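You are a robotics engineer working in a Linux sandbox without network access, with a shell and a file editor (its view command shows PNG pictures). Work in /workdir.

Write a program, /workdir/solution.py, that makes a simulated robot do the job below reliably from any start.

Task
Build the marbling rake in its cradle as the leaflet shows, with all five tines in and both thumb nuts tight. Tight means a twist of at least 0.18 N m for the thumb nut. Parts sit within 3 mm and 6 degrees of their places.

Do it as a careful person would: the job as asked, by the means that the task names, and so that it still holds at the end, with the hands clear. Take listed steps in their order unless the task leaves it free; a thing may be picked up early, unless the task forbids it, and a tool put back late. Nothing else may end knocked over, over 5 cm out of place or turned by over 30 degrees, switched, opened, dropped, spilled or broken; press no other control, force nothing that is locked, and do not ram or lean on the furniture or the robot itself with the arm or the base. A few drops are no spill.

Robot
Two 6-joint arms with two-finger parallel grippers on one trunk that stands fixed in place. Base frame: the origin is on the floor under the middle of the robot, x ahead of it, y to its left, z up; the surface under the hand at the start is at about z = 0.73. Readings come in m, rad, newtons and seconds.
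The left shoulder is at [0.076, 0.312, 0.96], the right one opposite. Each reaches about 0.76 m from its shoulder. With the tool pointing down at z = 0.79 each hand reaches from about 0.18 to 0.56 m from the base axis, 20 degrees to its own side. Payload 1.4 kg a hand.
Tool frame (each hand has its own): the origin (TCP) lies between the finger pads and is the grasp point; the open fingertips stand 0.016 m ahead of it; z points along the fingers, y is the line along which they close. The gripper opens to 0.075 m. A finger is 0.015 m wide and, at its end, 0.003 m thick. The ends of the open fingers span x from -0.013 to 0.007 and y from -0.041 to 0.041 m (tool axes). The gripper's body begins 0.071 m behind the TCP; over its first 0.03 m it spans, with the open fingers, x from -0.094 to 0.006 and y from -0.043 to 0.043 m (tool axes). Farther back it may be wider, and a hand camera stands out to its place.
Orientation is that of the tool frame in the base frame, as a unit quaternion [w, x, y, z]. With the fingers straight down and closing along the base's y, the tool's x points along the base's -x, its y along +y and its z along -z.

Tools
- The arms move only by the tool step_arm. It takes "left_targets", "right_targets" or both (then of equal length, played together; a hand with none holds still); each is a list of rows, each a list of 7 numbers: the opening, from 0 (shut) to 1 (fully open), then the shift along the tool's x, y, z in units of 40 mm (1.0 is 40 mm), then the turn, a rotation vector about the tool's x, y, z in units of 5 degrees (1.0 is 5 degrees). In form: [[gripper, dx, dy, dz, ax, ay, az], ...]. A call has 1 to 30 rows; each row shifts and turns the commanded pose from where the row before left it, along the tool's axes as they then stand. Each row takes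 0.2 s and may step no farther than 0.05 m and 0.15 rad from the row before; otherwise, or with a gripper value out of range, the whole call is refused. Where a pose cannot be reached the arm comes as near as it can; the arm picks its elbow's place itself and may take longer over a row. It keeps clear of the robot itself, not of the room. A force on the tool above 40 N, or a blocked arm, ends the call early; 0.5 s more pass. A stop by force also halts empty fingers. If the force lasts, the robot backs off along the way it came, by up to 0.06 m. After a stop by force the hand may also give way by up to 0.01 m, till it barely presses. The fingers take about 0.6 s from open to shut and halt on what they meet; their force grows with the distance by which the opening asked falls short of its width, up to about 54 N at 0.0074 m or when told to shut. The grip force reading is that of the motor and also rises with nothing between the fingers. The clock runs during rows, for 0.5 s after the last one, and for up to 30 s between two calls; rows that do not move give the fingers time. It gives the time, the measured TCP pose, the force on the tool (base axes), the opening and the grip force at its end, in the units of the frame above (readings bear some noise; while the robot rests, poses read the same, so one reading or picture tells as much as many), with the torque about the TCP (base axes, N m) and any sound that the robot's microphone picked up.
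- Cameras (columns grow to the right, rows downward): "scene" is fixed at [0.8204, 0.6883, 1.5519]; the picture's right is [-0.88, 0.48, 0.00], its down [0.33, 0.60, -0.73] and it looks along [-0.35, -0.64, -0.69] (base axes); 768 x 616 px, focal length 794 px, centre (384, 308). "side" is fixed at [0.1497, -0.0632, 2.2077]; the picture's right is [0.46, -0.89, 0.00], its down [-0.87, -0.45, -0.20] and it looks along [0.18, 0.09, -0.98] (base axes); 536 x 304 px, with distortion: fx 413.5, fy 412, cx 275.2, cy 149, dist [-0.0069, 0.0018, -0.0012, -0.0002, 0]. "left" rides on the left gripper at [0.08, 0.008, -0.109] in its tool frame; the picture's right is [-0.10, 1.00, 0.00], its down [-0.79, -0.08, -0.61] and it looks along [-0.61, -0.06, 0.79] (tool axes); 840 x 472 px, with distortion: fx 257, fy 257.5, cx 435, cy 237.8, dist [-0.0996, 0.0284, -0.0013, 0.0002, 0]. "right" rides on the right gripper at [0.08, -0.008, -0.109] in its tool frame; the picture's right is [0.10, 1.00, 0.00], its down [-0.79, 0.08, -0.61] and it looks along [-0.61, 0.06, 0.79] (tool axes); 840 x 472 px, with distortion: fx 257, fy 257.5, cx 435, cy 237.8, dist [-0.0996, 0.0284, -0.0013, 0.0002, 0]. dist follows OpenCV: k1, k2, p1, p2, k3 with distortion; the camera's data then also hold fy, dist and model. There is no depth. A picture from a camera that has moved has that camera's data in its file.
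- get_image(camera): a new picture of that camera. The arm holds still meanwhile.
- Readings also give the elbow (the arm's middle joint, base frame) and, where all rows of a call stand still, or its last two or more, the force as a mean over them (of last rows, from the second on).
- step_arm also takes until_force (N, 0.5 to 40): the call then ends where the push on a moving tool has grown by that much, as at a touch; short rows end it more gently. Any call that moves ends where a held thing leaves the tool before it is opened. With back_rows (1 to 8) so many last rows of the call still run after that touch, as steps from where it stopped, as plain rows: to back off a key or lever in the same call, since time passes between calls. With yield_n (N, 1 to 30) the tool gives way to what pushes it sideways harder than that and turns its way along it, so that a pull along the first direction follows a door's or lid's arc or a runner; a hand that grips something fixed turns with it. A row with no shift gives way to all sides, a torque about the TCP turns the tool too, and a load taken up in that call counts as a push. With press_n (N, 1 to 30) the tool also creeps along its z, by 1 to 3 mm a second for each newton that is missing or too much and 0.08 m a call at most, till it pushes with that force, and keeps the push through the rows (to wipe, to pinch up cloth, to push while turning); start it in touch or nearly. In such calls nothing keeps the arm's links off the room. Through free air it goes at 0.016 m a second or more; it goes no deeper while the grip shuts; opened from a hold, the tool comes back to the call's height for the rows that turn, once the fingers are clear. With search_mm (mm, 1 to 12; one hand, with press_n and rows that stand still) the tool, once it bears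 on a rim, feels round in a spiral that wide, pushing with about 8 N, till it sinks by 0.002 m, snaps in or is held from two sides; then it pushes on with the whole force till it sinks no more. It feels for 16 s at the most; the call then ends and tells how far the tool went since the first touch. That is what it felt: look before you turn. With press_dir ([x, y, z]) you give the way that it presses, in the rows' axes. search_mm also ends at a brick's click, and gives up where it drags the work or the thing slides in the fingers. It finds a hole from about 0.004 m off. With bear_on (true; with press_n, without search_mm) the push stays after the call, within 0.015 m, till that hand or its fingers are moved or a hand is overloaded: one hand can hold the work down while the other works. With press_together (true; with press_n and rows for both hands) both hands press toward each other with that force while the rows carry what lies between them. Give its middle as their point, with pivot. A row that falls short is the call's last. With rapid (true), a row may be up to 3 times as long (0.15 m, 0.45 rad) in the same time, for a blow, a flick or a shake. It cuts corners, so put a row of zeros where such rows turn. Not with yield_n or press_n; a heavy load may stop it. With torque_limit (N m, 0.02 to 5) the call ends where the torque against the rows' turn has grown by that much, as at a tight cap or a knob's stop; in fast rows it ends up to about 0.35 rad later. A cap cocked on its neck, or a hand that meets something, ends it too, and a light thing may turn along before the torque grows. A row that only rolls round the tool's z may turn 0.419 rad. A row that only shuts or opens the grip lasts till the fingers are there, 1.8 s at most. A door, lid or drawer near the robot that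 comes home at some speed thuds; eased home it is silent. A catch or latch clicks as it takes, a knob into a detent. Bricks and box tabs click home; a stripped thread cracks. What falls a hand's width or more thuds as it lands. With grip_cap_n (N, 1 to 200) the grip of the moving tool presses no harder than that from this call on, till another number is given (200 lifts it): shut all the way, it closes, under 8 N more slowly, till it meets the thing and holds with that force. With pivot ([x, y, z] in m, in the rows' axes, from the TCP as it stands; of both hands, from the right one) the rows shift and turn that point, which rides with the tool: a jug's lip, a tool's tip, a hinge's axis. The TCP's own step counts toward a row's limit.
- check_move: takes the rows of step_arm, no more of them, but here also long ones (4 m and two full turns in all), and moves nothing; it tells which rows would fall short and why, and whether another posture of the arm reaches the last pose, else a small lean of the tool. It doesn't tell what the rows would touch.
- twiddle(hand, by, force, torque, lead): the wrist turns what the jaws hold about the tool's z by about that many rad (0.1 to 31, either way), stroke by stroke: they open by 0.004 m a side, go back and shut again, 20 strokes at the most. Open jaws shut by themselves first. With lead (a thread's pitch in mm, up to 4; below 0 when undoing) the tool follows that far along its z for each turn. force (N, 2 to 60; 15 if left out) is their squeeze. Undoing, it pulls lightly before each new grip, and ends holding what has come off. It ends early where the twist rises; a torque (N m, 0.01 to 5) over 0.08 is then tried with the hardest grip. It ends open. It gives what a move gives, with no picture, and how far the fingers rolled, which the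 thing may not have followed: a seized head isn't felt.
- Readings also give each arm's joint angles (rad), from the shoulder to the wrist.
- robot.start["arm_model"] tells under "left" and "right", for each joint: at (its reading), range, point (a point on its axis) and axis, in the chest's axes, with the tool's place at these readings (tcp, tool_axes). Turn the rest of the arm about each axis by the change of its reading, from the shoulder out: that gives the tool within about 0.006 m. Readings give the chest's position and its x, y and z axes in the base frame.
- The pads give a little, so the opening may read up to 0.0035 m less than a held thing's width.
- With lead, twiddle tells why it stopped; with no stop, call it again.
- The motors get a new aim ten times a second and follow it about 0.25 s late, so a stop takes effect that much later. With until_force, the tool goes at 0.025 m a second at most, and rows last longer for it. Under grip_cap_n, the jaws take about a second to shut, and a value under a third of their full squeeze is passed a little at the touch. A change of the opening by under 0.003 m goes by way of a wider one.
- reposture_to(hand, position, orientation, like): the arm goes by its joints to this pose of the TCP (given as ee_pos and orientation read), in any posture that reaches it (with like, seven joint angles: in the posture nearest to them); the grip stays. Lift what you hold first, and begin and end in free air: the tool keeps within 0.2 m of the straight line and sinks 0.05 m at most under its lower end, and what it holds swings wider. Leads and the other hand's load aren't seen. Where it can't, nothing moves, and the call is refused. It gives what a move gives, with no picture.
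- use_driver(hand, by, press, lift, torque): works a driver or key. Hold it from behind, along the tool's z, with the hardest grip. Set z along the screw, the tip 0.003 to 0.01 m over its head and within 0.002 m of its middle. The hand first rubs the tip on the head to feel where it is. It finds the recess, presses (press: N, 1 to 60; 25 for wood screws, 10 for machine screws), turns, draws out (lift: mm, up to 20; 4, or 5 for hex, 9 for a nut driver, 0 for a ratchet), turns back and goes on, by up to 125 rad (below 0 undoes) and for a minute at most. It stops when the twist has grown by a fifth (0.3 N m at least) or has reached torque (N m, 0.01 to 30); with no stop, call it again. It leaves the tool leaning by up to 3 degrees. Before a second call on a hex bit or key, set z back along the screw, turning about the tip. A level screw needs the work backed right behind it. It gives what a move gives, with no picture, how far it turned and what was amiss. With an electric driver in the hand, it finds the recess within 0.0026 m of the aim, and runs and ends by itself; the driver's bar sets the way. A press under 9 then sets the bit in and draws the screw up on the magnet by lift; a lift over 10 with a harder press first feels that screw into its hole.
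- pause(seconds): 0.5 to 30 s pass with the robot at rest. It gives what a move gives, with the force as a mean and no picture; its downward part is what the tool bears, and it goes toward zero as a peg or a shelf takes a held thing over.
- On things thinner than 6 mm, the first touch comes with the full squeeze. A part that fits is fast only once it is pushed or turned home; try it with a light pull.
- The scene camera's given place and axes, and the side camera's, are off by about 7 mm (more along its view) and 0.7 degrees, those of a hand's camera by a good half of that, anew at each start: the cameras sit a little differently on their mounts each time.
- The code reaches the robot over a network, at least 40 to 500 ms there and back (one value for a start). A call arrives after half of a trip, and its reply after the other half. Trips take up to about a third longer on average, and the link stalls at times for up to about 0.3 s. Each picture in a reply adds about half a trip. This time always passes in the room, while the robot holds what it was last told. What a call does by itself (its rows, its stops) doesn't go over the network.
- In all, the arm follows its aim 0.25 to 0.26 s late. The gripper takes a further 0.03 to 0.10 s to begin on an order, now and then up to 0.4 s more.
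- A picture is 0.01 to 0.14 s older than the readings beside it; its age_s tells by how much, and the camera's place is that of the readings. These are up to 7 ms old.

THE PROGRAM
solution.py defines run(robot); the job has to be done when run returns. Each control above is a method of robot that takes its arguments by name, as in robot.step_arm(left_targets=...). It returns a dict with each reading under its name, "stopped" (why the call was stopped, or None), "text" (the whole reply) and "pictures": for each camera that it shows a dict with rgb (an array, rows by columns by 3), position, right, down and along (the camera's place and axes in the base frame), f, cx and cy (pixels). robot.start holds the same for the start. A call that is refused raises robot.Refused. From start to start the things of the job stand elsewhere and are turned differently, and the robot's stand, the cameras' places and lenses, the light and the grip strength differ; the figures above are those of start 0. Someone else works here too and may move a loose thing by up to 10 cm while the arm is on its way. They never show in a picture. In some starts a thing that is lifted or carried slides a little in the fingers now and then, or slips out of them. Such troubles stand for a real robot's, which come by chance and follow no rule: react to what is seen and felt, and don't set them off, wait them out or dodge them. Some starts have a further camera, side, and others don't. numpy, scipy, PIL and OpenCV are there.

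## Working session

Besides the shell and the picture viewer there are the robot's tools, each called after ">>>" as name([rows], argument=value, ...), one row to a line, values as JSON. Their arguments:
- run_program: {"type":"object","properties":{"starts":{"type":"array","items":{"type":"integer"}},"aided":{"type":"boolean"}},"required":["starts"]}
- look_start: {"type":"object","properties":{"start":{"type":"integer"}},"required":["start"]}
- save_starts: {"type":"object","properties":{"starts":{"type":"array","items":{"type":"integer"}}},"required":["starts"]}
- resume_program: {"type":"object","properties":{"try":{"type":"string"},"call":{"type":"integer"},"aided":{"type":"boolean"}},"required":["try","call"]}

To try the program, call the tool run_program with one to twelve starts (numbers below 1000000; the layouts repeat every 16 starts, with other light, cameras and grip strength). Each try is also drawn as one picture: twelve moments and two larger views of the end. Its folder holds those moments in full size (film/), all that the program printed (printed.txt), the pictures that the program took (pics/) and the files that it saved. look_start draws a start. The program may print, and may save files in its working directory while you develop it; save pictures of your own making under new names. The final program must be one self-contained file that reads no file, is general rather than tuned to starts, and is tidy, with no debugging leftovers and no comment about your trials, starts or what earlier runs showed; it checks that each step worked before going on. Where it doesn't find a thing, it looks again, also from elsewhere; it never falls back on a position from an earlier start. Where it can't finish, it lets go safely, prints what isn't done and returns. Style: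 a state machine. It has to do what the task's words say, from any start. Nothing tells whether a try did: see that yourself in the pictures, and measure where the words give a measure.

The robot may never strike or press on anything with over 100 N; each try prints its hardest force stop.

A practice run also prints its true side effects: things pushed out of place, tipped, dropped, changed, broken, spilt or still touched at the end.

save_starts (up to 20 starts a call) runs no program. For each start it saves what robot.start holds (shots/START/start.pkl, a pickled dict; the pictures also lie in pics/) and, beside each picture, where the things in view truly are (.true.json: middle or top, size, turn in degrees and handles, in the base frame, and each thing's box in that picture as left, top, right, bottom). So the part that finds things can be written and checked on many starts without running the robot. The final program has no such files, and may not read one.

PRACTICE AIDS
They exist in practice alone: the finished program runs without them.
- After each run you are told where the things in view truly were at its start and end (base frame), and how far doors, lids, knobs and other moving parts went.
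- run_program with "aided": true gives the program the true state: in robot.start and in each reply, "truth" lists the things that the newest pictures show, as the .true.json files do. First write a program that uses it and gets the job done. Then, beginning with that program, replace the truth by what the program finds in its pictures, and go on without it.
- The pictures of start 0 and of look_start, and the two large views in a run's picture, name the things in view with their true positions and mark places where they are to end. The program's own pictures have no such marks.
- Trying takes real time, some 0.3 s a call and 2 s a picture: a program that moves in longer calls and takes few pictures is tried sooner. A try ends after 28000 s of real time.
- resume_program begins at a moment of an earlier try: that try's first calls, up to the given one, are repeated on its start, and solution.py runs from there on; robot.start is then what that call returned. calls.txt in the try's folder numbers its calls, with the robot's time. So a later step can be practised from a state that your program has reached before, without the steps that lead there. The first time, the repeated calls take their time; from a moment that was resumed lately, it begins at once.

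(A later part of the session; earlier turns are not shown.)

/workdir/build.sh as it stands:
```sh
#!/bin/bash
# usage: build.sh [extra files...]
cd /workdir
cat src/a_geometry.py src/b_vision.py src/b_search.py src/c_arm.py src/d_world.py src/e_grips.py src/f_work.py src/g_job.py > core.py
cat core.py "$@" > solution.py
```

```bash
cd /workdir && cat src/a_geometry.py
```

```text
"""Builds the marbling rake in its cradle: round tines, flat tines, handle bar, thumb nuts.

All places are given in the jig's frame: the origin lies on the floor under the middle of the
rake head, y runs along the rake head, x away from the robot and z up.  The hand cameras find
their own pose against a model of the jig, which also calibrates the soft arms as they work.
"""
import contextlib
import enum
import itertools

import cv2
import numpy as np
from scipy.spatial import ConvexHull
from scipy.spatial.transform import Rotation

MM = 0.001
DEG = np.pi / 180
UP = np.array([0.0, 0.0, 1.0])


# ---------------------------------------------------------------- poses

def turn(vector):
    return Rotation.from_rotvec(vector).as_matrix()


def turn_vector(matrix):
    return Rotation.from_matrix(matrix).as_rotvec()


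def pose_of(position=(0, 0, 0), axes=None):
    pose = np.eye(4)
    pose[:3, 3] = position
    if axes is not None:
        u, _, v = np.linalg.svd(axes)
        pose[:3, :3] = u @ v
    return pose


def flat_pose(x, y, z, yaw=0.0):
    return pose_of((x, y, z), turn(UP * yaw))


def inverse(pose):
    result = np.eye(4)
    result[:3, :3] = pose[:3, :3].T
    result[:3, 3] = -pose[:3, 3] @ pose[:3, :3]
    return result


def carry(pose, points):
    return np.asarray(points) @ pose[:3, :3].T + pose[:3, 3]


def carry_each(poses, points):
    return points @ poses[:, :3, :3].transpose(0, 2, 1) + poses[:, None, :3, 3]


def poses_of(positions, axes):
    poses = np.tile(np.eye(4), (len(positions), 1, 1))
    poses[:, :3, 3], poses[:, :3, :3] = positions, axes
    return poses


def spun(vector, centre=(0, 0, 0)):
    """The pose that turns about a centre."""
    return displaced(np.eye(4), np.r_[0, 0, 0, vector], centre)


def displaced(pose, twist, centre=None):
    """The pose turned by twist[3:] about the centre and shifted by twist[:3]."""
    centre = pose[:3, 3] if centre is None else np.asarray(centre)
    spin = turn(twist[3:])
    result = np.eye(4)
    result[:3, :3] = spin @ pose[:3, :3]
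    result[:3, 3] = centre + spin @ (pose[:3, 3] - centre) + twist[:3]
    return result


def shifted(pose, shift):
    return displaced(pose, np.r_[shift, 0, 0, 0])


def twist_between(start, end, point=(0, 0, 0)):
    """Shift of a point that rides with the pose, and the turn, from one pose to another."""
    return np.r_[carry(end, point) - carry(start, point), turn_vector(end[:3, :3] @ start[:3, :3].T)]


def spread(shift, angle):
    """A covariance of twists from standard deviations."""
    return np.diag(np.r_[np.broadcast_to(shift, 3), np.broadcast_to(angle, 3)] ** 2)


def spread_in(pose, shift, angle):
    """A covariance of twists from standard deviations along a pose's own axes."""
    axes = np.kron(np.eye(2), pose[:3, :3])
    return axes @ spread(shift, angle) @ axes.T


def tilt_of(pose):
    return float(np.arccos(np.clip(pose[2, 2], -1, 1)))


def yaw_of(pose):
    return float(np.arctan2(pose[1, 0] - pose[0, 1], pose[0, 0] + pose[1, 1]))


def wrapped(angle, period=2 * np.pi):
    return (angle + period / 2) % period - period / 2


def heading_of(tool):
    """The direction in which the tool leans, or would lean: square to the line along which it closes."""
    return float(np.arctan2(-tool[0, 1], tool[1, 1]))


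def tool_axes(yaw, lean):
    """Fingers down and closing level, leaning away from the camera toward the direction yaw."""
    return turn(UP * yaw) @ turn([0, -lean, 0]) @ np.diag([-1.0, 1.0, -1.0])


# ---------------------------------------------------------------- shapes

def box(xs, ys, zs):
    return np.array(list(itertools.product(xs, ys, zs)), float)


def ring(x, y, z, radius, count=24):
    angles = np.arange(count) * 2 * np.pi / count
    return np.c_[x + radius * np.cos(angles), y + radius * np.sin(angles), np.full(count, z)]


def rod(x, y, *levels, count=24):
    """An upright body of revolution from (z, radius) pairs."""
    return np.vstack([ring(x, y, z, radius, count) for z, radius in levels])


def along(start, end, spacing):
    count = max(1, int(np.linalg.norm(end - start) / spacing))
    return start + ((np.arange(count) + 0.5) / count)[:, None] * (end - start)


class Shape:
    """A union of convex pieces, with outlines (marks) drawn on its faces."""

    def __init__(self, pieces, marks=(), spacing=2 * MM):
        self.pieces = pieces
        planes, samples = [], []
        self.hulls = [ConvexHull(vertices) for vertices in pieces]
        for vertices, hull in zip(pieces, self.hulls):
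            planes.append(np.unique(hull.equations.round(7), axis=0))
            for face, neighbours in enumerate(hull.neighbors):
                for k, other in enumerate(neighbours):
                    normals = hull.equations[[face, other], :3]
                    if other > face and normals[0] @ normals[1] < 0.9999:
                        start, end = vertices[np.delete(hull.simplices[face], k)]
                        samples.append(self._edge(start, end, normals, spacing))
        for outline in marks:
            for start, end in zip(outline, np.roll(outline, 1, axis=0)):
                samples.append(self._edge(start, end, np.zeros((2, 3)), spacing))
        self.planes = np.vstack(planes)
        self.first = np.cumsum([0] + [len(p) for p in planes[:-1]])
        self.points, self.tangents, self.side_a, self.side_b = np.split(np.vstack(samples), 4, axis=1)
        self.sharp = (self.side_a * self.side_b).sum(1) < 0.6
        corners = np.vstack(pieces + [self.points])
        self.skin = corners[np.unique((corners / (3 * MM)).round(), axis=0, return_index=True)[1]]
        self.low, self.high = corners.min(0), corners.max(0)

    @staticmethod
    def _edge(start, end, normals, spacing):
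        points = along(start, end, spacing)
        rest = np.r_[(end - start) / np.linalg.norm(end - start), normals.ravel()]
        return np.c_[points, np.tile(rest, (len(points), 1))]

    def distance(self, points):
        """A lower bound of each point's distance from the shape; below zero inside it."""
        heights = points @ self.planes[:, :3].T + self.planes[:, 3]
        return np.maximum.reduceat(heights, self.first, axis=-1).min(-1)

    def nearest(self, points, limit):
        """The least distance of any of the points, as far as it is below the limit."""
        near = points[((points > self.low - limit) & (points < self.high + limit)).all(1)]
        return min(limit, self.distance(near).min()) if len(near) else limit

    def hides(self, points, eye, margin):
        """Which points the shape, grown by the margin, hides from the eye."""
        here = points @ self.planes[:, :3].T + self.planes[:, 3] - margin
        there = self.planes[:, :3] @ eye + self.planes[:, 3] - margin
        crossing = here / (here - there + 1e-12)
        enter = np.maximum.reduceat(np.where(there <= here, crossing, 0), self.first, axis=1)
        leave = np.minimum.reduceat(np.where(there > here, crossing, 1), self.first, axis=1)
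        return (np.maximum(enter, 0) < np.minimum(leave, 1)).any(1)

    def outline(self, eyes):
        """Which edge samples make a line in a picture taken from an eye, or from each of several."""
        facing_a, facing_b = (eyes @ side.T - (self.points * side).sum(1) for side in (self.side_a, self.side_b))
        return np.where(self.sharp, np.maximum(facing_a, facing_b) >= 0, facing_a * facing_b < 0)

    def surface(self, count, pieces):
        """Points spread evenly over the outside of the first so many pieces, and their normals."""
        random = np.random.RandomState(0)
        triangles = np.vstack([hull.points[hull.simplices] for hull in self.hulls[:pieces]])
        normals = np.vstack([hull.equations[:, :3] for hull in self.hulls[:pieces]])
        areas = np.linalg.norm(np.cross(triangles[:, 1] - triangles[:, 0], triangles[:, 2] - triangles[:, 0]), axis=1)
        chosen = np.searchsorted(np.cumsum(areas) / areas.sum(), (np.arange(count) + 0.5) / count)
        points = (triangles[chosen] * random.dirichlet(np.ones(3), count)[..., None]).sum(1)
        outside = self.distance(points + 0.1 * MM * normals[chosen]) > 0
        return points[outside], normals[chosen[outside]]


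def clearance(bodies, obstacles, limit=0.02):
    """The least distance between two lists of (shape, pose), as far as it is below the limit."""
    for (shape, pose), (other, other_pose) in itertools.product(bodies, obstacles):
        relative = inverse(other_pose) @ pose
        middle = carry(relative, (shape.low + shape.high) / 2)
        outside = np.maximum(np.maximum(other.low - middle, middle - other.high), 0)
        if np.linalg.norm(outside) < np.linalg.norm(shape.high - shape.low) / 2 + max(limit, 0):
            limit = min(limit, other.nearest(carry(relative, shape.skin), max(limit, 0)),
                        shape.nearest(carry(inverse(relative), other.skin), max(limit, 0)))
    return limit


# ---------------------------------------------------------------- the jig and the parts

TABLE_Z, BOARD_Z, POST_Z, RAKE_Z, STUD_Z = 0.730, 0.741, 0.793, 0.795, 0.830
BOARD_X, BOARD_Y = (-0.090, 0.160), (-0.280, 0.280)
STUD_YS = (0.078, -0.078)
SEAT_YS = {"round": (0.052, 0.0, -0.052), "flat": (0.026, -0.026)}
POSTS = (("round", -0.035, 0.220), ("round", -0.035, 0.165), ("round", -0.035, -0.220),
         ("flat", 0.025, 0.195), ("flat", -0.035, -0.165))
HEAD_HEIGHT, TINE_LENGTH = 0.014, 0.050
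BAR_Z, BAR_THICKNESS, HANDLE_HEIGHT = RAKE_Z + HEAD_HEIGHT, 0.010, 0.048
NUT_RADIUS, NUT_HEIGHT, BOSS_RADIUS, BOSS_HEIGHT = 0.0144, 0.017, 0.0089, 0.005

RAKE_PIECES = [box((-0.016, 0.016), (-0.096, 0.096), (0.779, RAKE_Z))] + [
    rod(0, y, (RAKE_Z, 0.004), (STUD_Z - 0.001, 0.004), (STUD_Z, 0.0031), count=16) for y in STUD_YS]
RAKE_HOLES = [ring(0, y, RAKE_Z, 0.0026, 12) for y in SEAT_YS["round"]] + [
    box((-0.0018, 0.0018), (y - 0.0063, y + 0.0063), (RAKE_Z,))[[0, 1, 3, 2]] for y in SEAT_YS["flat"]]
RAKE = Shape(RAKE_PIECES, RAKE_HOLES)
CRADLE_PIECES = [box((-0.027, 0.027), (s * 0.068, s * 0.1078), (BOARD_Z, 0.7909)) for s in (1, -1)]
DARK_PIECES = CRADLE_PIECES + [box((-0.022, 0.022), (-0.068, 0.068), (BOARD_Z,))]
JIG = Shape([box(BOARD_X, BOARD_Y, (TABLE_Z, BOARD_Z))] + RAKE_PIECES + CRADLE_PIECES
            + [box((x - 0.013, x + 0.013), (y - 0.013, y + 0.013), (BOARD_Z, POST_Z)) for _, x, y in POSTS],
            RAKE_HOLES, 3 * MM)
TABLE_AND_LEAFLET = Shape([box((-0.6, 0.6), (-1, 1), (0.6, TABLE_Z)),
                           np.vstack([box((0.19, 0.6), (-0.4, 0.4), (TABLE_Z,)),
                                      box((0.30, 0.6), (-0.4, 0.4), (1.0,))])], spacing=1.0)
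# The robot's own body, in its base frame.
TRUNK_FRONT = 0.165
TRUNK = Shape([box((-0.12, TRUNK_FRONT), (-0.44, 0.44), (0.76, 0.88)), rod(0, 0, (0.88, 0.06), (1.6, 0.06), count=8)]
              + [box((-0.12, 0.135), (s * 0.2, s * 0.4), (0.88, 1.05)) for s in (1, -1)], spacing=1.0)

# A tine's origin lies under its head; that of the handle bar and of a nut in its bottom face.
SHAPES = {
    "round": Shape([rod(0, 0, (0, 0.007), (HEAD_HEIGHT - 0.0004, 0.007)),
                    rod(0, 0, (0, 0.0025), (-0.044, 0.0025), (-TINE_LENGTH, 0.0005), count=16)], spacing=1.5 * MM),
    "flat": Shape([box((-0.006, 0.006), (-0.008, 0.008), (0, HEAD_HEIGHT - 0.0004)),
                   np.vstack([box((-0.0015, 0.0015), (-0.006, 0.006), (0, -0.044)),
                              box((-0.0004, 0.0004), (-0.003, 0.003), (-TINE_LENGTH,))])], spacing=1.5 * MM),
    "handle": Shape([box((-0.014, 0.014), (-0.096, 0.096), (0, BAR_THICKNESS)),
                     np.vstack([box((-0.007, 0.007), (-0.026, 0.026), (BAR_THICKNESS,)),
                                box((-0.007, 0.007), (-0.032, 0.032), (0.040,)),
                                box((-0.007, 0.007), (-0.0305, 0.0305), (0.045,)),
                                box((-0.006, 0.006), (-0.026, 0.026), (HANDLE_HEIGHT - 0.0003,))])],
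                    [ring(0, y, BAR_THICKNESS, 0.0042, 12) for y in STUD_YS]),
    "nut": Shape([rod(0, 0, (BOSS_HEIGHT, NUT_RADIUS), (NUT_HEIGHT, NUT_RADIUS), count=36),
                  rod(0, 0, (0, BOSS_RADIUS), (BOSS_HEIGHT, BOSS_RADIUS))],
                 [ring(0, 0, z, 0.0041, 16) for z in (0, NUT_HEIGHT)], 1.5 * MM),
}

# ---------------------------------------------------------------- the hand, in the tool's frame

FULL_OPENING = 0.075
FINGERTIP = np.array([0.006, 0.0, 0.016])
FINGERTIP_THICKNESS = 0.0034
FINGER_SECTIONS = ((0.016, -0.004, FINGERTIP_THICKNESS), (-0.004, -0.020, 0.0085), (-0.038, -0.048, 0.022),
                   (-0.058, -0.088, 0.026), (-0.072, -0.090, 0.026))


def finger_shape(side):
    sections = [box((back, FINGERTIP[0]), (0, side * thickness), (z,)) for z, back, thickness in FINGER_SECTIONS]
    return Shape([np.vstack(pair) for pair in zip(sections, sections[1:])], spacing=4 * MM)


FINGERS = {side: finger_shape(side) for side in (1, -1)}
PALM = Shape([box((-0.094, 0.006), (-0.043, 0.043), (-0.101, -0.066)),
              rod(-0.044, 0, (-0.101, 0.031), (-0.240, 0.031), count=12)], spacing=8 * MM)
CAMERA_HOUSING = Shape([box((-0.015, 0.080), (-0.012, 0.012), (-0.122, -0.109)),
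                        box((0.072, 0.102), (-0.021, 0.021), (-0.132, -0.103))], spacing=6 * MM)

ARM_LINK = Shape([box((-0.05, 0.31), (-0.05, 0.05), (-0.05, 0.05))], spacing=1.0)


def hand_bodies(tool, opening):
    """(shape, pose) of the fingers and the palm."""
    return [(FINGERS[s], tool @ pose_of((0, s * opening / 2, 0))) for s in (1, -1)] + [(PALM, tool)]
```

```bash
cd /workdir && ./build.sh exp/dev.py && python -c "import ast;ast.parse(open('solution.py').read())"
```

```text
(no output)
```

>>> run_program(starts=[52,54,56,57,58,59,62,63,53,51,55,48])

```text
start 52: the program ran to its end; ended at 1181 s after 649 calls; force stops 0; side effects: none; picture: runs/026_start52/film.png
truly, at the start (base frame, m): round tine middle [0.47, 0.27, 0.775], turned -90.0 degrees; round tine middle [0.47, 0.215, 0.775], turned -90.0 degrees; round tine middle [0.47, -0.17, 0.775], turned -90.0 degrees; flat tine middle [0.53, 0.245, 0.775], turned -90.0 degrees; flat tine middle [0.47, -0.115, 0.775], turned -90.0 degrees; handle bar middle [0.597, -0.215, 0.765], turned -84.0 degrees; thumb nut middle [0.468, 0.35, 0.738], turned -46.0 degrees; thumb nut middle [0.445, 0.173, 0.749], turned 41.0 degrees; orange poured coaster middle [0.525, -0.49, 0.734], turned -93.0 degrees; purple poured coaster middle [0.515, 0.595, 0.734], turned -86.0 degrees
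truly, at the end (base frame, m): round tine middle [0.506, 0.103, 0.777], turned -35.0 degrees; round tine middle [0.506, 0.05, 0.777], turned -84.0 degrees; round tine middle [0.505, -0.002, 0.777], turned -102.0 degrees; flat tine middle [0.505, 0.076, 0.777], turned -89.0 degrees; flat tine middle [0.505, 0.024, 0.777], turned -91.0 degrees; handle bar middle [0.505, 0.05, 0.833], turned -90.0 degrees; thumb nut middle [0.506, 0.128, 0.827], turned -108.0 degrees; thumb nut middle [0.505, -0.028, 0.827], turned -42.0 degrees; orange poured coaster middle [0.525, -0.49, 0.734], turned -93.0 degrees; purple poured coaster middle [0.515, 0.595, 0.734], turned -86.0 degrees
Setback: the thumb nut is not where it was
The rake is built and both thumb nuts are tight.
  calls 649 time 2011

start 54: the program ran to its end; ended at 1305 s after 653 calls; force stops 0; side effects: none; picture: runs/026_start54/film.png
truly, at the start (base frame, m): round tine middle [0.52, 0.22, 0.775], turned -90.0 degrees; round tine middle [0.52, 0.165, 0.775], turned -90.0 degrees; round tine middle [0.52, -0.22, 0.775], turned -90.0 degrees; flat tine middle [0.58, 0.195, 0.775], turned -90.0 degrees; flat tine middle [0.52, -0.165, 0.775], turned -90.0 degrees; handle bar middle [0.629, -0.126, 0.765], turned 178.0 degrees; thumb nut middle [0.471, 0.187, 0.749], turned -21.0 degrees; thumb nut middle [0.454, -0.008, 0.741], turned -82.0 degrees; rake head middle [0.555, 0.0, 0.804], turned -90.0 degrees; rake parts board middle [0.59, 0.0, 0.761], turned -90.0 degrees; purple poured coaster middle [0.565, 0.545, 0.734], turned -86.0 degrees
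truly, at the end (base frame, m): round tine middle [0.556, 0.052, 0.777], turned -73.0 degrees; round tine middle [0.556, 0.0, 0.777], turned -11.0 degrees; round tine middle [0.556, -0.051, 0.777], turned -119.0 degrees; flat tine middle [0.556, 0.026, 0.777], turned -89.0 degrees; flat tine middle [0.556, -0.026, 0.777], turned -89.0 degrees; handle bar middle [0.556, 0.0, 0.833], turned 90.0 degrees; thumb nut middle [0.556, 0.078, 0.827], turned -88.0 degrees; thumb nut middle [0.556, -0.078, 0.827], turned -126.0 degrees; purple poured coaster middle [0.565, 0.545, 0.734], turned -86.0 degrees; orange poured coaster middle [0.575, -0.54, 0.734], turned -93.0 degrees
The rake is built and both thumb nuts are tight.
  calls 653 time 2180

start 56: the program ran to its end; ended at 1249 s after 717 calls; force stops 0; side effects: none; picture: runs/026_start56/film.png
truly, at the start (base frame, m): round tine middle [0.52, 0.27, 0.775], turned -90.0 degrees; round tine middle [0.52, 0.215, 0.775], turned -90.0 degrees; round tine middle [0.52, -0.17, 0.775], turned -90.0 degrees; flat tine middle [0.58, 0.245, 0.775], turned -90.0 degrees; flat tine middle [0.52, -0.115, 0.775], turned -90.0 degrees; handle bar middle [0.448, -0.027, 0.754], turned -92.0 degrees; thumb nut middle [0.438, 0.1, 0.738], turned 118.0 degrees; thumb nut middle [0.433, -0.159, 0.738], turned -137.0 degrees; orange poured coaster middle [0.575, -0.49, 0.734], turned -93.0 degrees; purple poured coaster middle [0.565, 0.595, 0.734], turned -86.0 degrees
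truly, at the end (base frame, m): round tine middle [0.555, 0.102, 0.777], turned -11.0 degrees; round tine middle [0.555, 0.05, 0.777], turned -97.0 degrees; round tine middle [0.555, -0.002, 0.777], turned -89.0 degrees; flat tine middle [0.556, 0.076, 0.777], turned -90.0 degrees; flat tine middle [0.555, 0.024, 0.777], turned -90.0 degrees; handle bar middle [0.556, 0.051, 0.833], turned -90.0 degrees; thumb nut middle [0.556, 0.128, 0.827], turned 66.0 degrees; thumb nut middle [0.555, -0.028, 0.827], turned 168.0 degrees; orange poured coaster middle [0.575, -0.49, 0.734], turned -93.0 degrees; purple poured coaster middle [0.565, 0.595, 0.734], turned -86.0 degrees
The rake is built and both thumb nuts are tight.
  calls 717 time 2149

start 57: the program ran to its end; ended at 1244 s after 684 calls; force stops 0; side effects: none; picture: runs/026_start57/film.png
truly, at the start (base frame, m): round tine middle [0.52, 0.22, 0.775], turned -90.0 degrees; round tine middle [0.52, 0.165, 0.775], turned -90.0 degrees; round tine middle [0.52, -0.22, 0.775], turned -90.0 degrees; flat tine middle [0.58, 0.195, 0.775], turned -90.0 degrees; flat tine middle [0.52, -0.165, 0.775], turned -90.0 degrees; handle bar middle [0.663, -0.057, 0.765], turned -107.0 degrees; thumb nut middle [0.441, 0.051, 0.738], turned 68.0 degrees; thumb nut middle [0.474, -0.055, 0.749], turned -130.0 degrees; rake head middle [0.555, 0.0, 0.804], turned -90.0 degrees; purple poured coaster middle [0.565, 0.545, 0.734], turned -86.0 degrees; rake parts board middle [0.59, 0.0, 0.761], turned -90.0 degrees
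truly, at the end (base frame, m): round tine middle [0.556, 0.052, 0.777], turned 16.0 degrees; round tine middle [0.556, 0.0, 0.777], turned -121.0 degrees; round tine middle [0.556, -0.052, 0.777], turned -101.0 degrees; flat tine middle [0.556, 0.026, 0.777], turned -90.0 degrees; flat tine middle [0.556, -0.026, 0.777], turned -89.0 degrees; handle bar middle [0.556, -0.001, 0.833], turned -90.0 degrees; thumb nut middle [0.556, 0.078, 0.827], turned -1.0 degrees; thumb nut middle [0.555, -0.078, 0.827], turned -164.0 degrees; purple poured coaster middle [0.565, 0.545, 0.734], turned -86.0 degrees; orange poured coaster middle [0.575, -0.54, 0.734], turned -93.0 degrees
The rake is built and both thumb nuts are tight.
  calls 684 time 2101

start 58: the program ran to its end; ended at 1333 s after 771 calls; force stops 0; side effects: none; picture: runs/026_start58/film.png
truly, at the start (base frame, m): round tine middle [0.47, 0.12, 0.775], turned -90.0 degrees; round tine middle [0.47, 0.065, 0.775], turned -90.0 degrees; round tine middle [0.47, -0.32, 0.775], turned -90.0 degrees; flat tine middle [0.53, 0.095, 0.775], turned -90.0 degrees; flat tine middle [0.47, -0.265, 0.775], turned -90.0 degrees; handle bar middle [0.372, -0.018, 0.761], turned -49.0 degrees; thumb nut middle [0.588, 0.16, 0.749], turned -110.0 degrees; thumb nut middle [0.615, -0.246, 0.749], turned 60.0 degrees; purple poured coaster middle [0.515, 0.445, 0.734], turned -86.0 degrees; orange poured coaster middle [0.525, -0.64, 0.734], turned -93.0 degrees
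truly, at the end (base frame, m): round tine middle [0.506, -0.048, 0.777], turned -51.0 degrees; round tine middle [0.505, -0.1, 0.777], turned -12.0 degrees; round tine middle [0.505, -0.152, 0.777], turned -148.0 degrees; flat tine middle [0.505, -0.074, 0.777], turned -90.0 degrees; flat tine middle [0.505, -0.126, 0.777], turned -90.0 degrees; handle bar middle [0.506, -0.1, 0.833], turned -90.0 degrees; thumb nut middle [0.506, -0.022, 0.827], turned -172.0 degrees; thumb nut middle [0.505, -0.178, 0.827], turned -21.0 degrees; purple poured coaster middle [0.515, 0.445, 0.734], turned -86.0 degrees; orange poured coaster middle [0.525, -0.64, 0.734], turned -93.0 degrees; rake head middle [0.505, -0.1, 0.804], turned -90.0 degrees
The rake is built and both thumb nuts are tight.
  calls 771 time 2339

start 59: the program ran to its end; ended at 1479 s after 750 calls; force stops 0; side effects: none; picture: runs/026_start59/film.png
truly, at the start (base frame, m): round tine middle [0.52, 0.22, 0.775], turned -90.0 degrees; round tine middle [0.52, 0.165, 0.775], turned -90.0 degrees; round tine middle [0.52, -0.22, 0.775], turned -90.0 degrees; flat tine middle [0.58, 0.195, 0.775], turned -90.0 degrees; flat tine middle [0.52, -0.165, 0.775], turned -90.0 degrees; handle bar middle [0.658, 0.142, 0.765], turned -67.0 degrees; thumb nut middle [0.712, -0.139, 0.749], turned -146.0 degrees; thumb nut middle [0.511, -0.063, 0.749], turned -96.0 degrees; rake head middle [0.555, 0.0, 0.804], turned -90.0 degrees; purple poured coaster middle [0.565, 0.545, 0.734], turned -86.0 degrees; rake parts board middle [0.59, 0.0, 0.761], turned -90.0 degrees
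truly, at the end (base frame, m): round tine middle [0.556, 0.053, 0.777], turned -143.0 degrees; round tine middle [0.555, 0.0, 0.777], turned -144.0 degrees; round tine middle [0.555, -0.052, 0.777], turned 169.0 degrees; flat tine middle [0.555, 0.026, 0.777], turned -90.0 degrees; flat tine middle [0.555, -0.026, 0.777], turned -91.0 degrees; handle bar middle [0.555, 0.0, 0.833], turned -90.0 degrees; thumb nut middle [0.555, -0.078, 0.827], turned 134.0 degrees; thumb nut middle [0.556, 0.078, 0.827], turned -164.0 degrees; orange poured coaster middle [0.575, -0.54, 0.734], turned -93.0 degrees; purple poured coaster middle [0.565, 0.545, 0.734], turned -86.0 degrees
The rake is built and both thumb nuts are tight.
  calls 750 time 2373

start 62: the program ran to its end; ended at 1202 s after 682 calls; force stops 0; side effects: none; picture: runs/026_start62/film.png
truly, at the start (base frame, m): round tine middle [0.47, 0.17, 0.775], turned -90.0 degrees; round tine middle [0.47, 0.115, 0.775], turned -90.0 degrees; round tine middle [0.47, -0.27, 0.775], turned -90.0 degrees; flat tine middle [0.53, 0.145, 0.775], turned -90.0 degrees; flat tine middle [0.47, -0.215, 0.775], turned -90.0 degrees; handle bar middle [0.638, -0.293, 0.765], turned 67.0 degrees; thumb nut middle [0.482, 0.251, 0.738], turned -133.0 degrees; thumb nut middle [0.376, -0.095, 0.738], turned 89.0 degrees; purple poured coaster middle [0.515, 0.495, 0.734], turned -86.0 degrees; orange poured coaster middle [0.525, -0.59, 0.734], turned -93.0 degrees
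truly, at the end (base frame, m): round tine middle [0.506, 0.002, 0.777], turned -79.0 degrees; round tine middle [0.506, -0.05, 0.777], turned -144.0 degrees; flat tine middle [0.506, -0.024, 0.777], turned -90.0 degrees; flat tine middle [0.505, -0.076, 0.777], turned -91.0 degrees; handle bar middle [0.506, -0.049, 0.833], turned 90.0 degrees; thumb nut middle [0.506, 0.028, 0.827], turned -138.0 degrees; thumb nut middle [0.505, -0.128, 0.827], turned 15.0 degrees; purple poured coaster middle [0.515, 0.495, 0.734], turned -86.0 degrees; orange poured coaster middle [0.525, -0.59, 0.734], turned -93.0 degrees
The rake is built and both thumb nuts are tight.
  calls 682 time 2029

start 63: the program ran to its end; ended at 1480 s after 740 calls; force stops 0; side effects: none; picture: runs/026_start63/film.png
truly, at the start (base frame, m): round tine middle [0.52, 0.22, 0.775], turned -90.0 degrees; round tine middle [0.52, 0.165, 0.775], turned -90.0 degrees; round tine middle [0.52, -0.22, 0.775], turned -90.0 degrees; flat tine middle [0.58, 0.195, 0.775], turned -90.0 degrees; flat tine middle [0.52, -0.165, 0.775], turned -90.0 degrees; handle bar middle [0.677, 0.017, 0.765], turned -116.0 degrees; thumb nut middle [0.424, 0.002, 0.738], turned -169.0 degrees; thumb nut middle [0.525, 0.006, 0.749], turned -178.0 degrees; rake head middle [0.555, 0.0, 0.804], turned -90.0 degrees; rake parts board middle [0.59, 0.0, 0.761], turned -90.0 degrees; purple poured coaster middle [0.565, 0.545, 0.734], turned -86.0 degrees
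truly, at the end (base frame, m): round tine middle [0.556, 0.053, 0.777], turned -132.0 degrees; round tine middle [0.556, 0.0, 0.777], turned -124.0 degrees; round tine middle [0.556, -0.052, 0.777], turned -57.0 degrees; flat tine middle [0.556, 0.026, 0.777], turned -90.0 degrees; flat tine middle [0.556, -0.026, 0.777], turned -90.0 degrees; handle bar middle [0.555, -0.001, 0.833], turned -90.0 degrees; thumb nut middle [0.555, -0.078, 0.827], turned 145.0 degrees; thumb nut middle [0.556, 0.078, 0.827], turned 119.0 degrees; purple poured coaster middle [0.565, 0.545, 0.734], turned -86.0 degrees; orange poured coaster middle [0.575, -0.54, 0.734], turned -93.0 degrees
The rake is built and both thumb nuts are tight.
  calls 740 time 2374

start 53: the program ran to its end; ended at 1175 s after 675 calls; force stops 0; side effects: none; picture: runs/026_start53/film.png
truly, at the start (base frame, m): round tine middle [0.47, 0.07, 0.775], turned -90.0 degrees; round tine middle [0.47, 0.015, 0.775], turned -90.0 degrees; round tine middle [0.47, -0.37, 0.775], turned -90.0 degrees; flat tine middle [0.53, 0.045, 0.775], turned -90.0 degrees; flat tine middle [0.47, -0.315, 0.775], turned -90.0 degrees; handle bar middle [0.604, -0.38, 0.765], turned 99.0 degrees; thumb nut middle [0.526, -0.018, 0.749], turned 50.0 degrees; thumb nut middle [0.442, -0.102, 0.749], turned 135.0 degrees; purple poured coaster middle [0.515, 0.395, 0.734], turned -86.0 degrees; rake head middle [0.505, -0.15, 0.804], turned -90.0 degrees; rake parts board middle [0.54, -0.15, 0.761], turned -90.0 degrees
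truly, at the end (base frame, m): round tine middle [0.505, -0.098, 0.777], turned -41.0 degrees; round tine middle [0.505, -0.15, 0.777], turned -100.0 degrees; flat tine middle [0.505, -0.124, 0.777], turned -90.0 degrees; flat tine middle [0.505, -0.176, 0.777], turned -90.0 degrees; handle bar middle [0.505, -0.15, 0.833], turned 90.0 degrees; thumb nut middle [0.505, -0.072, 0.827], turned 89.0 degrees; thumb nut middle [0.505, -0.228, 0.827], turned 74.0 degrees; purple poured coaster middle [0.515, 0.395, 0.734], turned -86.0 degrees; rake head middle [0.505, -0.15, 0.804], turned -90.0 degrees; rake parts board middle [0.54, -0.15, 0.761], turned -90.0 degrees; orange poured coaster middle [0.525, -0.69, 0.734], turned -93.0 degrees
The rake is built and both thumb nuts are tight.
  calls 675 time 2068

start 51: the program ran to its end; ended at 1284 s after 725 calls; force stops 0; side effects: none; picture: runs/026_start51/film.png
truly, at the start (base frame, m): round tine middle [0.52, 0.22, 0.775], turned -90.0 degrees; round tine middle [0.52, 0.165, 0.775], turned -90.0 degrees; round tine middle [0.52, -0.22, 0.775], turned -90.0 degrees; flat tine middle [0.58, 0.195, 0.775], turned -90.0 degrees; flat tine middle [0.52, -0.165, 0.775], turned -90.0 degrees; handle bar middle [0.583, 0.299, 0.761], turned -12.0 degrees; thumb nut middle [0.607, 0.074, 0.749], turned 97.0 degrees; thumb nut middle [0.479, 0.021, 0.749], turned -142.0 degrees; rake head middle [0.555, 0.0, 0.804], turned -90.0 degrees; purple poured coaster middle [0.565, 0.545, 0.734], turned -86.0 degrees; rake parts board middle [0.59, 0.0, 0.761], turned -90.0 degrees
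truly, at the end (base frame, m): round tine middle [0.556, 0.052, 0.777], turned -71.0 degrees; round tine middle [0.556, 0.0, 0.777], turned -101.0 degrees; round tine middle [0.555, -0.052, 0.777], turned -101.0 degrees; flat tine middle [0.556, 0.026, 0.777], turned -89.0 degrees; flat tine middle [0.555, -0.026, 0.777], turned -91.0 degrees; handle bar middle [0.556, 0.0, 0.833], turned -90.0 degrees; thumb nut middle [0.556, 0.078, 0.827], turned -49.0 degrees; thumb nut middle [0.555, -0.078, 0.827], turned 179.0 degrees; orange poured coaster middle [0.575, -0.54, 0.734], turned -93.0 degrees; purple poured coaster middle [0.565, 0.545, 0.734], turned -86.0 degrees
The rake is built and both thumb nuts are tight.
  calls 725 time 2217

start 55: the program ran to its end; ended at 1100 s after 657 calls; force stops 0; side effects: none; picture: runs/026_start55/film.png
truly, at the start (base frame, m): round tine middle [0.47, 0.12, 0.775], turned -90.0 degrees; round tine middle [0.47, 0.065, 0.775], turned -90.0 degrees; round tine middle [0.47, -0.32, 0.775], turned -90.0 degrees; flat tine middle [0.53, 0.095, 0.775], turned -90.0 degrees; flat tine middle [0.47, -0.265, 0.775], turned -90.0 degrees; handle bar middle [0.626, -0.085, 0.765], turned -56.0 degrees; thumb nut middle [0.606, 0.168, 0.749], turned -171.0 degrees; thumb nut middle [0.402, -0.023, 0.742], turned 98.0 degrees; rake head middle [0.505, -0.1, 0.804], turned -90.0 degrees; purple poured coaster middle [0.515, 0.445, 0.734], turned -86.0 degrees; rake parts board middle [0.54, -0.1, 0.761], turned -90.0 degrees
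truly, at the end (base frame, m): round tine middle [0.506, -0.048, 0.777], turned -101.0 degrees; round tine middle [0.506, -0.099, 0.777], turned -13.0 degrees; round tine middle [0.505, -0.152, 0.777], turned -33.0 degrees; flat tine middle [0.506, -0.074, 0.777], turned -90.0 degrees; flat tine middle [0.505, -0.126, 0.777], turned -90.0 degrees; handle bar middle [0.505, -0.1, 0.833], turned -90.0 degrees; thumb nut middle [0.506, -0.022, 0.827], turned 144.0 degrees; thumb nut middle [0.505, -0.178, 0.827], turned 30.0 degrees; purple poured coaster middle [0.515, 0.445, 0.734], turned -86.0 degrees; rake head middle [0.505, -0.1, 0.804], turned -90.0 degrees; orange poured coaster middle [0.525, -0.64, 0.734], turned -93.0 degrees
Setback: the thumb nut lies otherwise than it seemed
The rake is built and both thumb nuts are tight.
  calls 657 time 2001

start 48: the program ran to its end; ended at 1345 s after 677 calls; force stops 0; side effects: none; picture: runs/026_start48/film.png
truly, at the start (base frame, m): round tine middle [0.52, 0.22, 0.775], turned -90.0 degrees; round tine middle [0.52, 0.165, 0.775], turned -90.0 degrees; round tine middle [0.52, -0.22, 0.775], turned -90.0 degrees; flat tine middle [0.58, 0.195, 0.775], turned -90.0 degrees; flat tine middle [0.52, -0.165, 0.775], turned -90.0 degrees; handle bar middle [0.708, 0.154, 0.765], turned 96.0 degrees; thumb nut middle [0.47, 0.301, 0.738], turned 100.0 degrees; thumb nut middle [0.51, -0.082, 0.749], turned -36.0 degrees; rake head middle [0.555, 0.0, 0.804], turned -90.0 degrees; rake parts board middle [0.59, 0.0, 0.761], turned -90.0 degrees; purple poured coaster middle [0.565, 0.545, 0.734], turned -86.0 degrees
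truly, at the end (base frame, m): round tine middle [0.556, 0.052, 0.777], turned -81.0 degrees; round tine middle [0.555, 0.0, 0.777], turned -101.0 degrees; round tine middle [0.556, -0.052, 0.777], turned -84.0 degrees; flat tine middle [0.556, 0.026, 0.777], turned -90.0 degrees; flat tine middle [0.556, -0.025, 0.777], turned -90.0 degrees; handle bar middle [0.556, 0.001, 0.833], turned 90.0 degrees; thumb nut middle [0.556, 0.078, 0.827], turned 33.0 degrees; thumb nut middle [0.555, -0.078, 0.827], turned -75.0 degrees; purple poured coaster middle [0.565, 0.545, 0.734], turned -86.0 degrees; orange poured coaster middle [0.575, -0.54, 0.734], turned -93.0 degrees
Setback: the left arm cannot reach along a line
Setback: the thumb nut is not where it was
The rake is built and both thumb nuts are tight.
  calls 677 time 2244
```

View /workdir/runs/026_start62/film.png

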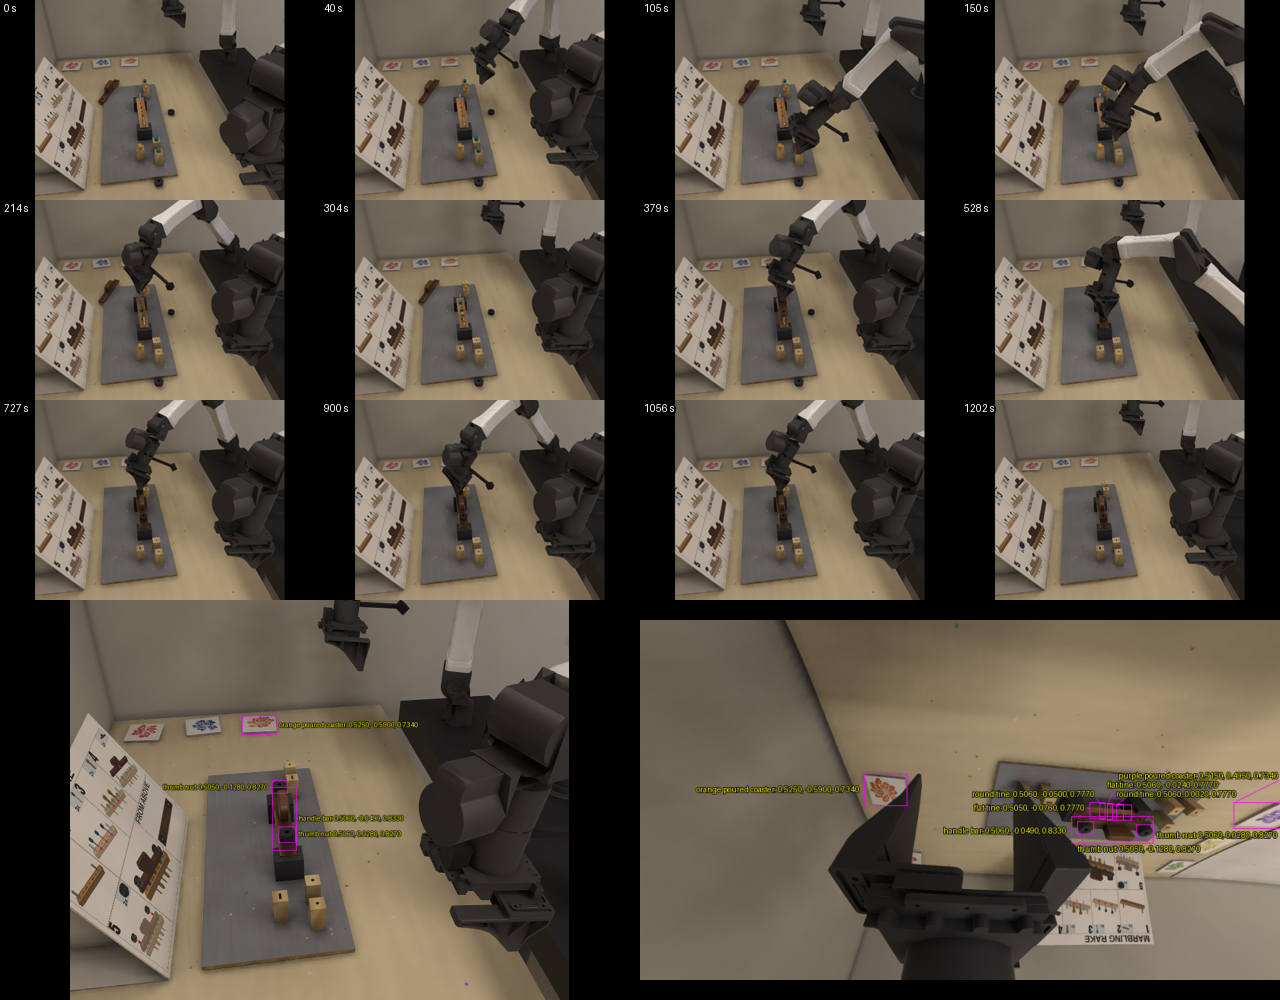

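```bash
cd /workdir && python summ.py $(ls runs | grep '^026_') ; cat summ.py; ls runs/026_start62 runs/026_start62/film
```

```text
start48 SEEK:20 ta-r:29 ta-r:57 ta-r:89 ta-f:116 ta-f:149 ta-h:185 [the left arm cannot reach along a line] SEEK:191 ta-h:191 ta-t:228 [the thumb nut is not where it was] SEEK:233 ta-t:241 x x ta-t:295 x SCREW:330 INSPECT:669
start51 SEEK:20 ta-t:29 LAY_DOWN:51 ta-r:61 ta-r:98 ta-r:133 ta-f:160 x ta-f:207 ta-h:235 x ta-t:297 ta-t:340 SCREW:372 INSPECT:717
start52 SEEK:20 ta-r:28 ta-r:54 ta-r:83 ta-f:108 ta-f:135 ta-h:179 ta-t:228 [the thumb nut is not where it was] SEEK:234 ta-t:240 ta-t:264 x x SCREW:313 INSPECT:640
start53 SEEK:20 ta-r:26 ta-r:58 ta-r:98 x x ta-f:157 ta-f:189 ta-h:225 ta-t:257 x x ta-t:304 x SCREW:350 INSPECT:667
start54 SEEK:22 ta-r:30 ta-r:58 ta-r:87 ta-f:115 ta-f:149 ta-h:182 {review was=0.6410818696022034 now=0.669052243232727} LAY_DOWN:198 ta-h:207 ta-t:241 ta-t:269 x SCREW:304 INSPECT:645
start55 SEEK:20 ta-r:28 ta-r:61 ta-r:89 ta-f:115 ta-f:141 ta-h:172 LAY_DOWN:195 ta-h:205 x ta-t:246 ta-t:281 {review was=0.43624234199523926 now=0.9538461565971375} [the thumb nut lies otherwise than it seemed] SEEK:287 ta-t:287 x x SCREW:334 INSPECT:651
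start56 SEEK:20 ta-r:28 ta-r:56 ta-r:97 x ta-f:142 x ta-f:187 ta-h:217 ta-t:249 ta-t:279 LAY_DOWN:298 ta-t:308 SCREW:341 INSPECT:709
start57 SEEK:20 ta-r:28 ta-r:55 ta-r:91 ta-f:121 ta-f:162 ta-h:190 {review was=0.6056885123252869 now=0.6172223687171936} LAY_DOWN:208 ta-h:217 ta-t:251 x x ta-t:296 SCREW:324 INSPECT:676
start58 SEEK:20 ta-r:27 ta-r:53 ta-r:90 x x ta-f:153 ta-f:189 ta-h:222 x x ta-t:286 x x x x x ta-t:369 x x x SCREW:438 INSPECT:763
start59 SEEK:22 ta-r:30 ta-r:65 ta-r:96 ta-f:124 ta-f:168 ta-h:199 LAY_DOWN:220 ta-h:229 x x ta-t:287 ta-t:321 SCREW:349 INSPECT:742
start62 SEEK:20 ta-r:27 x ta-r:70 ta-r:104 x ta-f:147 x ta-f:184 ta-h:219 ta-t:258 ta-t:290 SCREW:319 INSPECT:674
start63 SEEK:20 ta-r:33 x ta-r:79 ta-r:113 ta-f:144 ta-f:179 ta-h:207 LAY_DOWN:232 ta-h:242 x ta-t:296 ta-t:341 x SCREW:385 INSPECT:732
import sys,re,glob
for run in sys.argv[1:]:
    out=[]; 
    for l in open(f'runs/{run}/dev.txt'):
        w=l.split()
        if l.startswith('=='):
            if w[1] in('TAKE','LAY_DOWN','INSPECT','SLACKEN','SEEK'): out.append(f'{w[1][:2].lower() if w[1]=="TAKE" else w[1]}{"-"+w[2][0] if w[1]=="TAKE" else ""}:{w[-2][1:]}')
            if w[1]=='SCREW' and not any(o.startswith('SCREW') for o in out): out.append('SCREW:'+w[-2][1:])
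        elif l.startswith('Setback'): out.append('['+l[9:60].strip()+']')
        elif w and w[0]=='down' and 'to=-7' in l:
            z=[float(x) for x in re.search(r'off=\[(.*)\]',l).group(1).split()][2::3]
            if min(z)>-1.6: out.append('x')
        elif w and w[0] in('slow','no','review','SHORT','SOUND'): out.append('{'+l.strip()[:60]+'}')
    print(run[4:],' '.join(out)[:1100])
runs/026_start62:
calls.txt
dev.txt
film
film.png
log.pkl
pics
printed.txt
solution.py

runs/026_start62/film:
00_0s.png
01_40s.png
02_105s.png
03_150s.png
04_214s.png
05_304s.png
06_379s.png
07_528s.png
08_727s.png
09_900s.png
10_1056s.png
11_1202s.png
```

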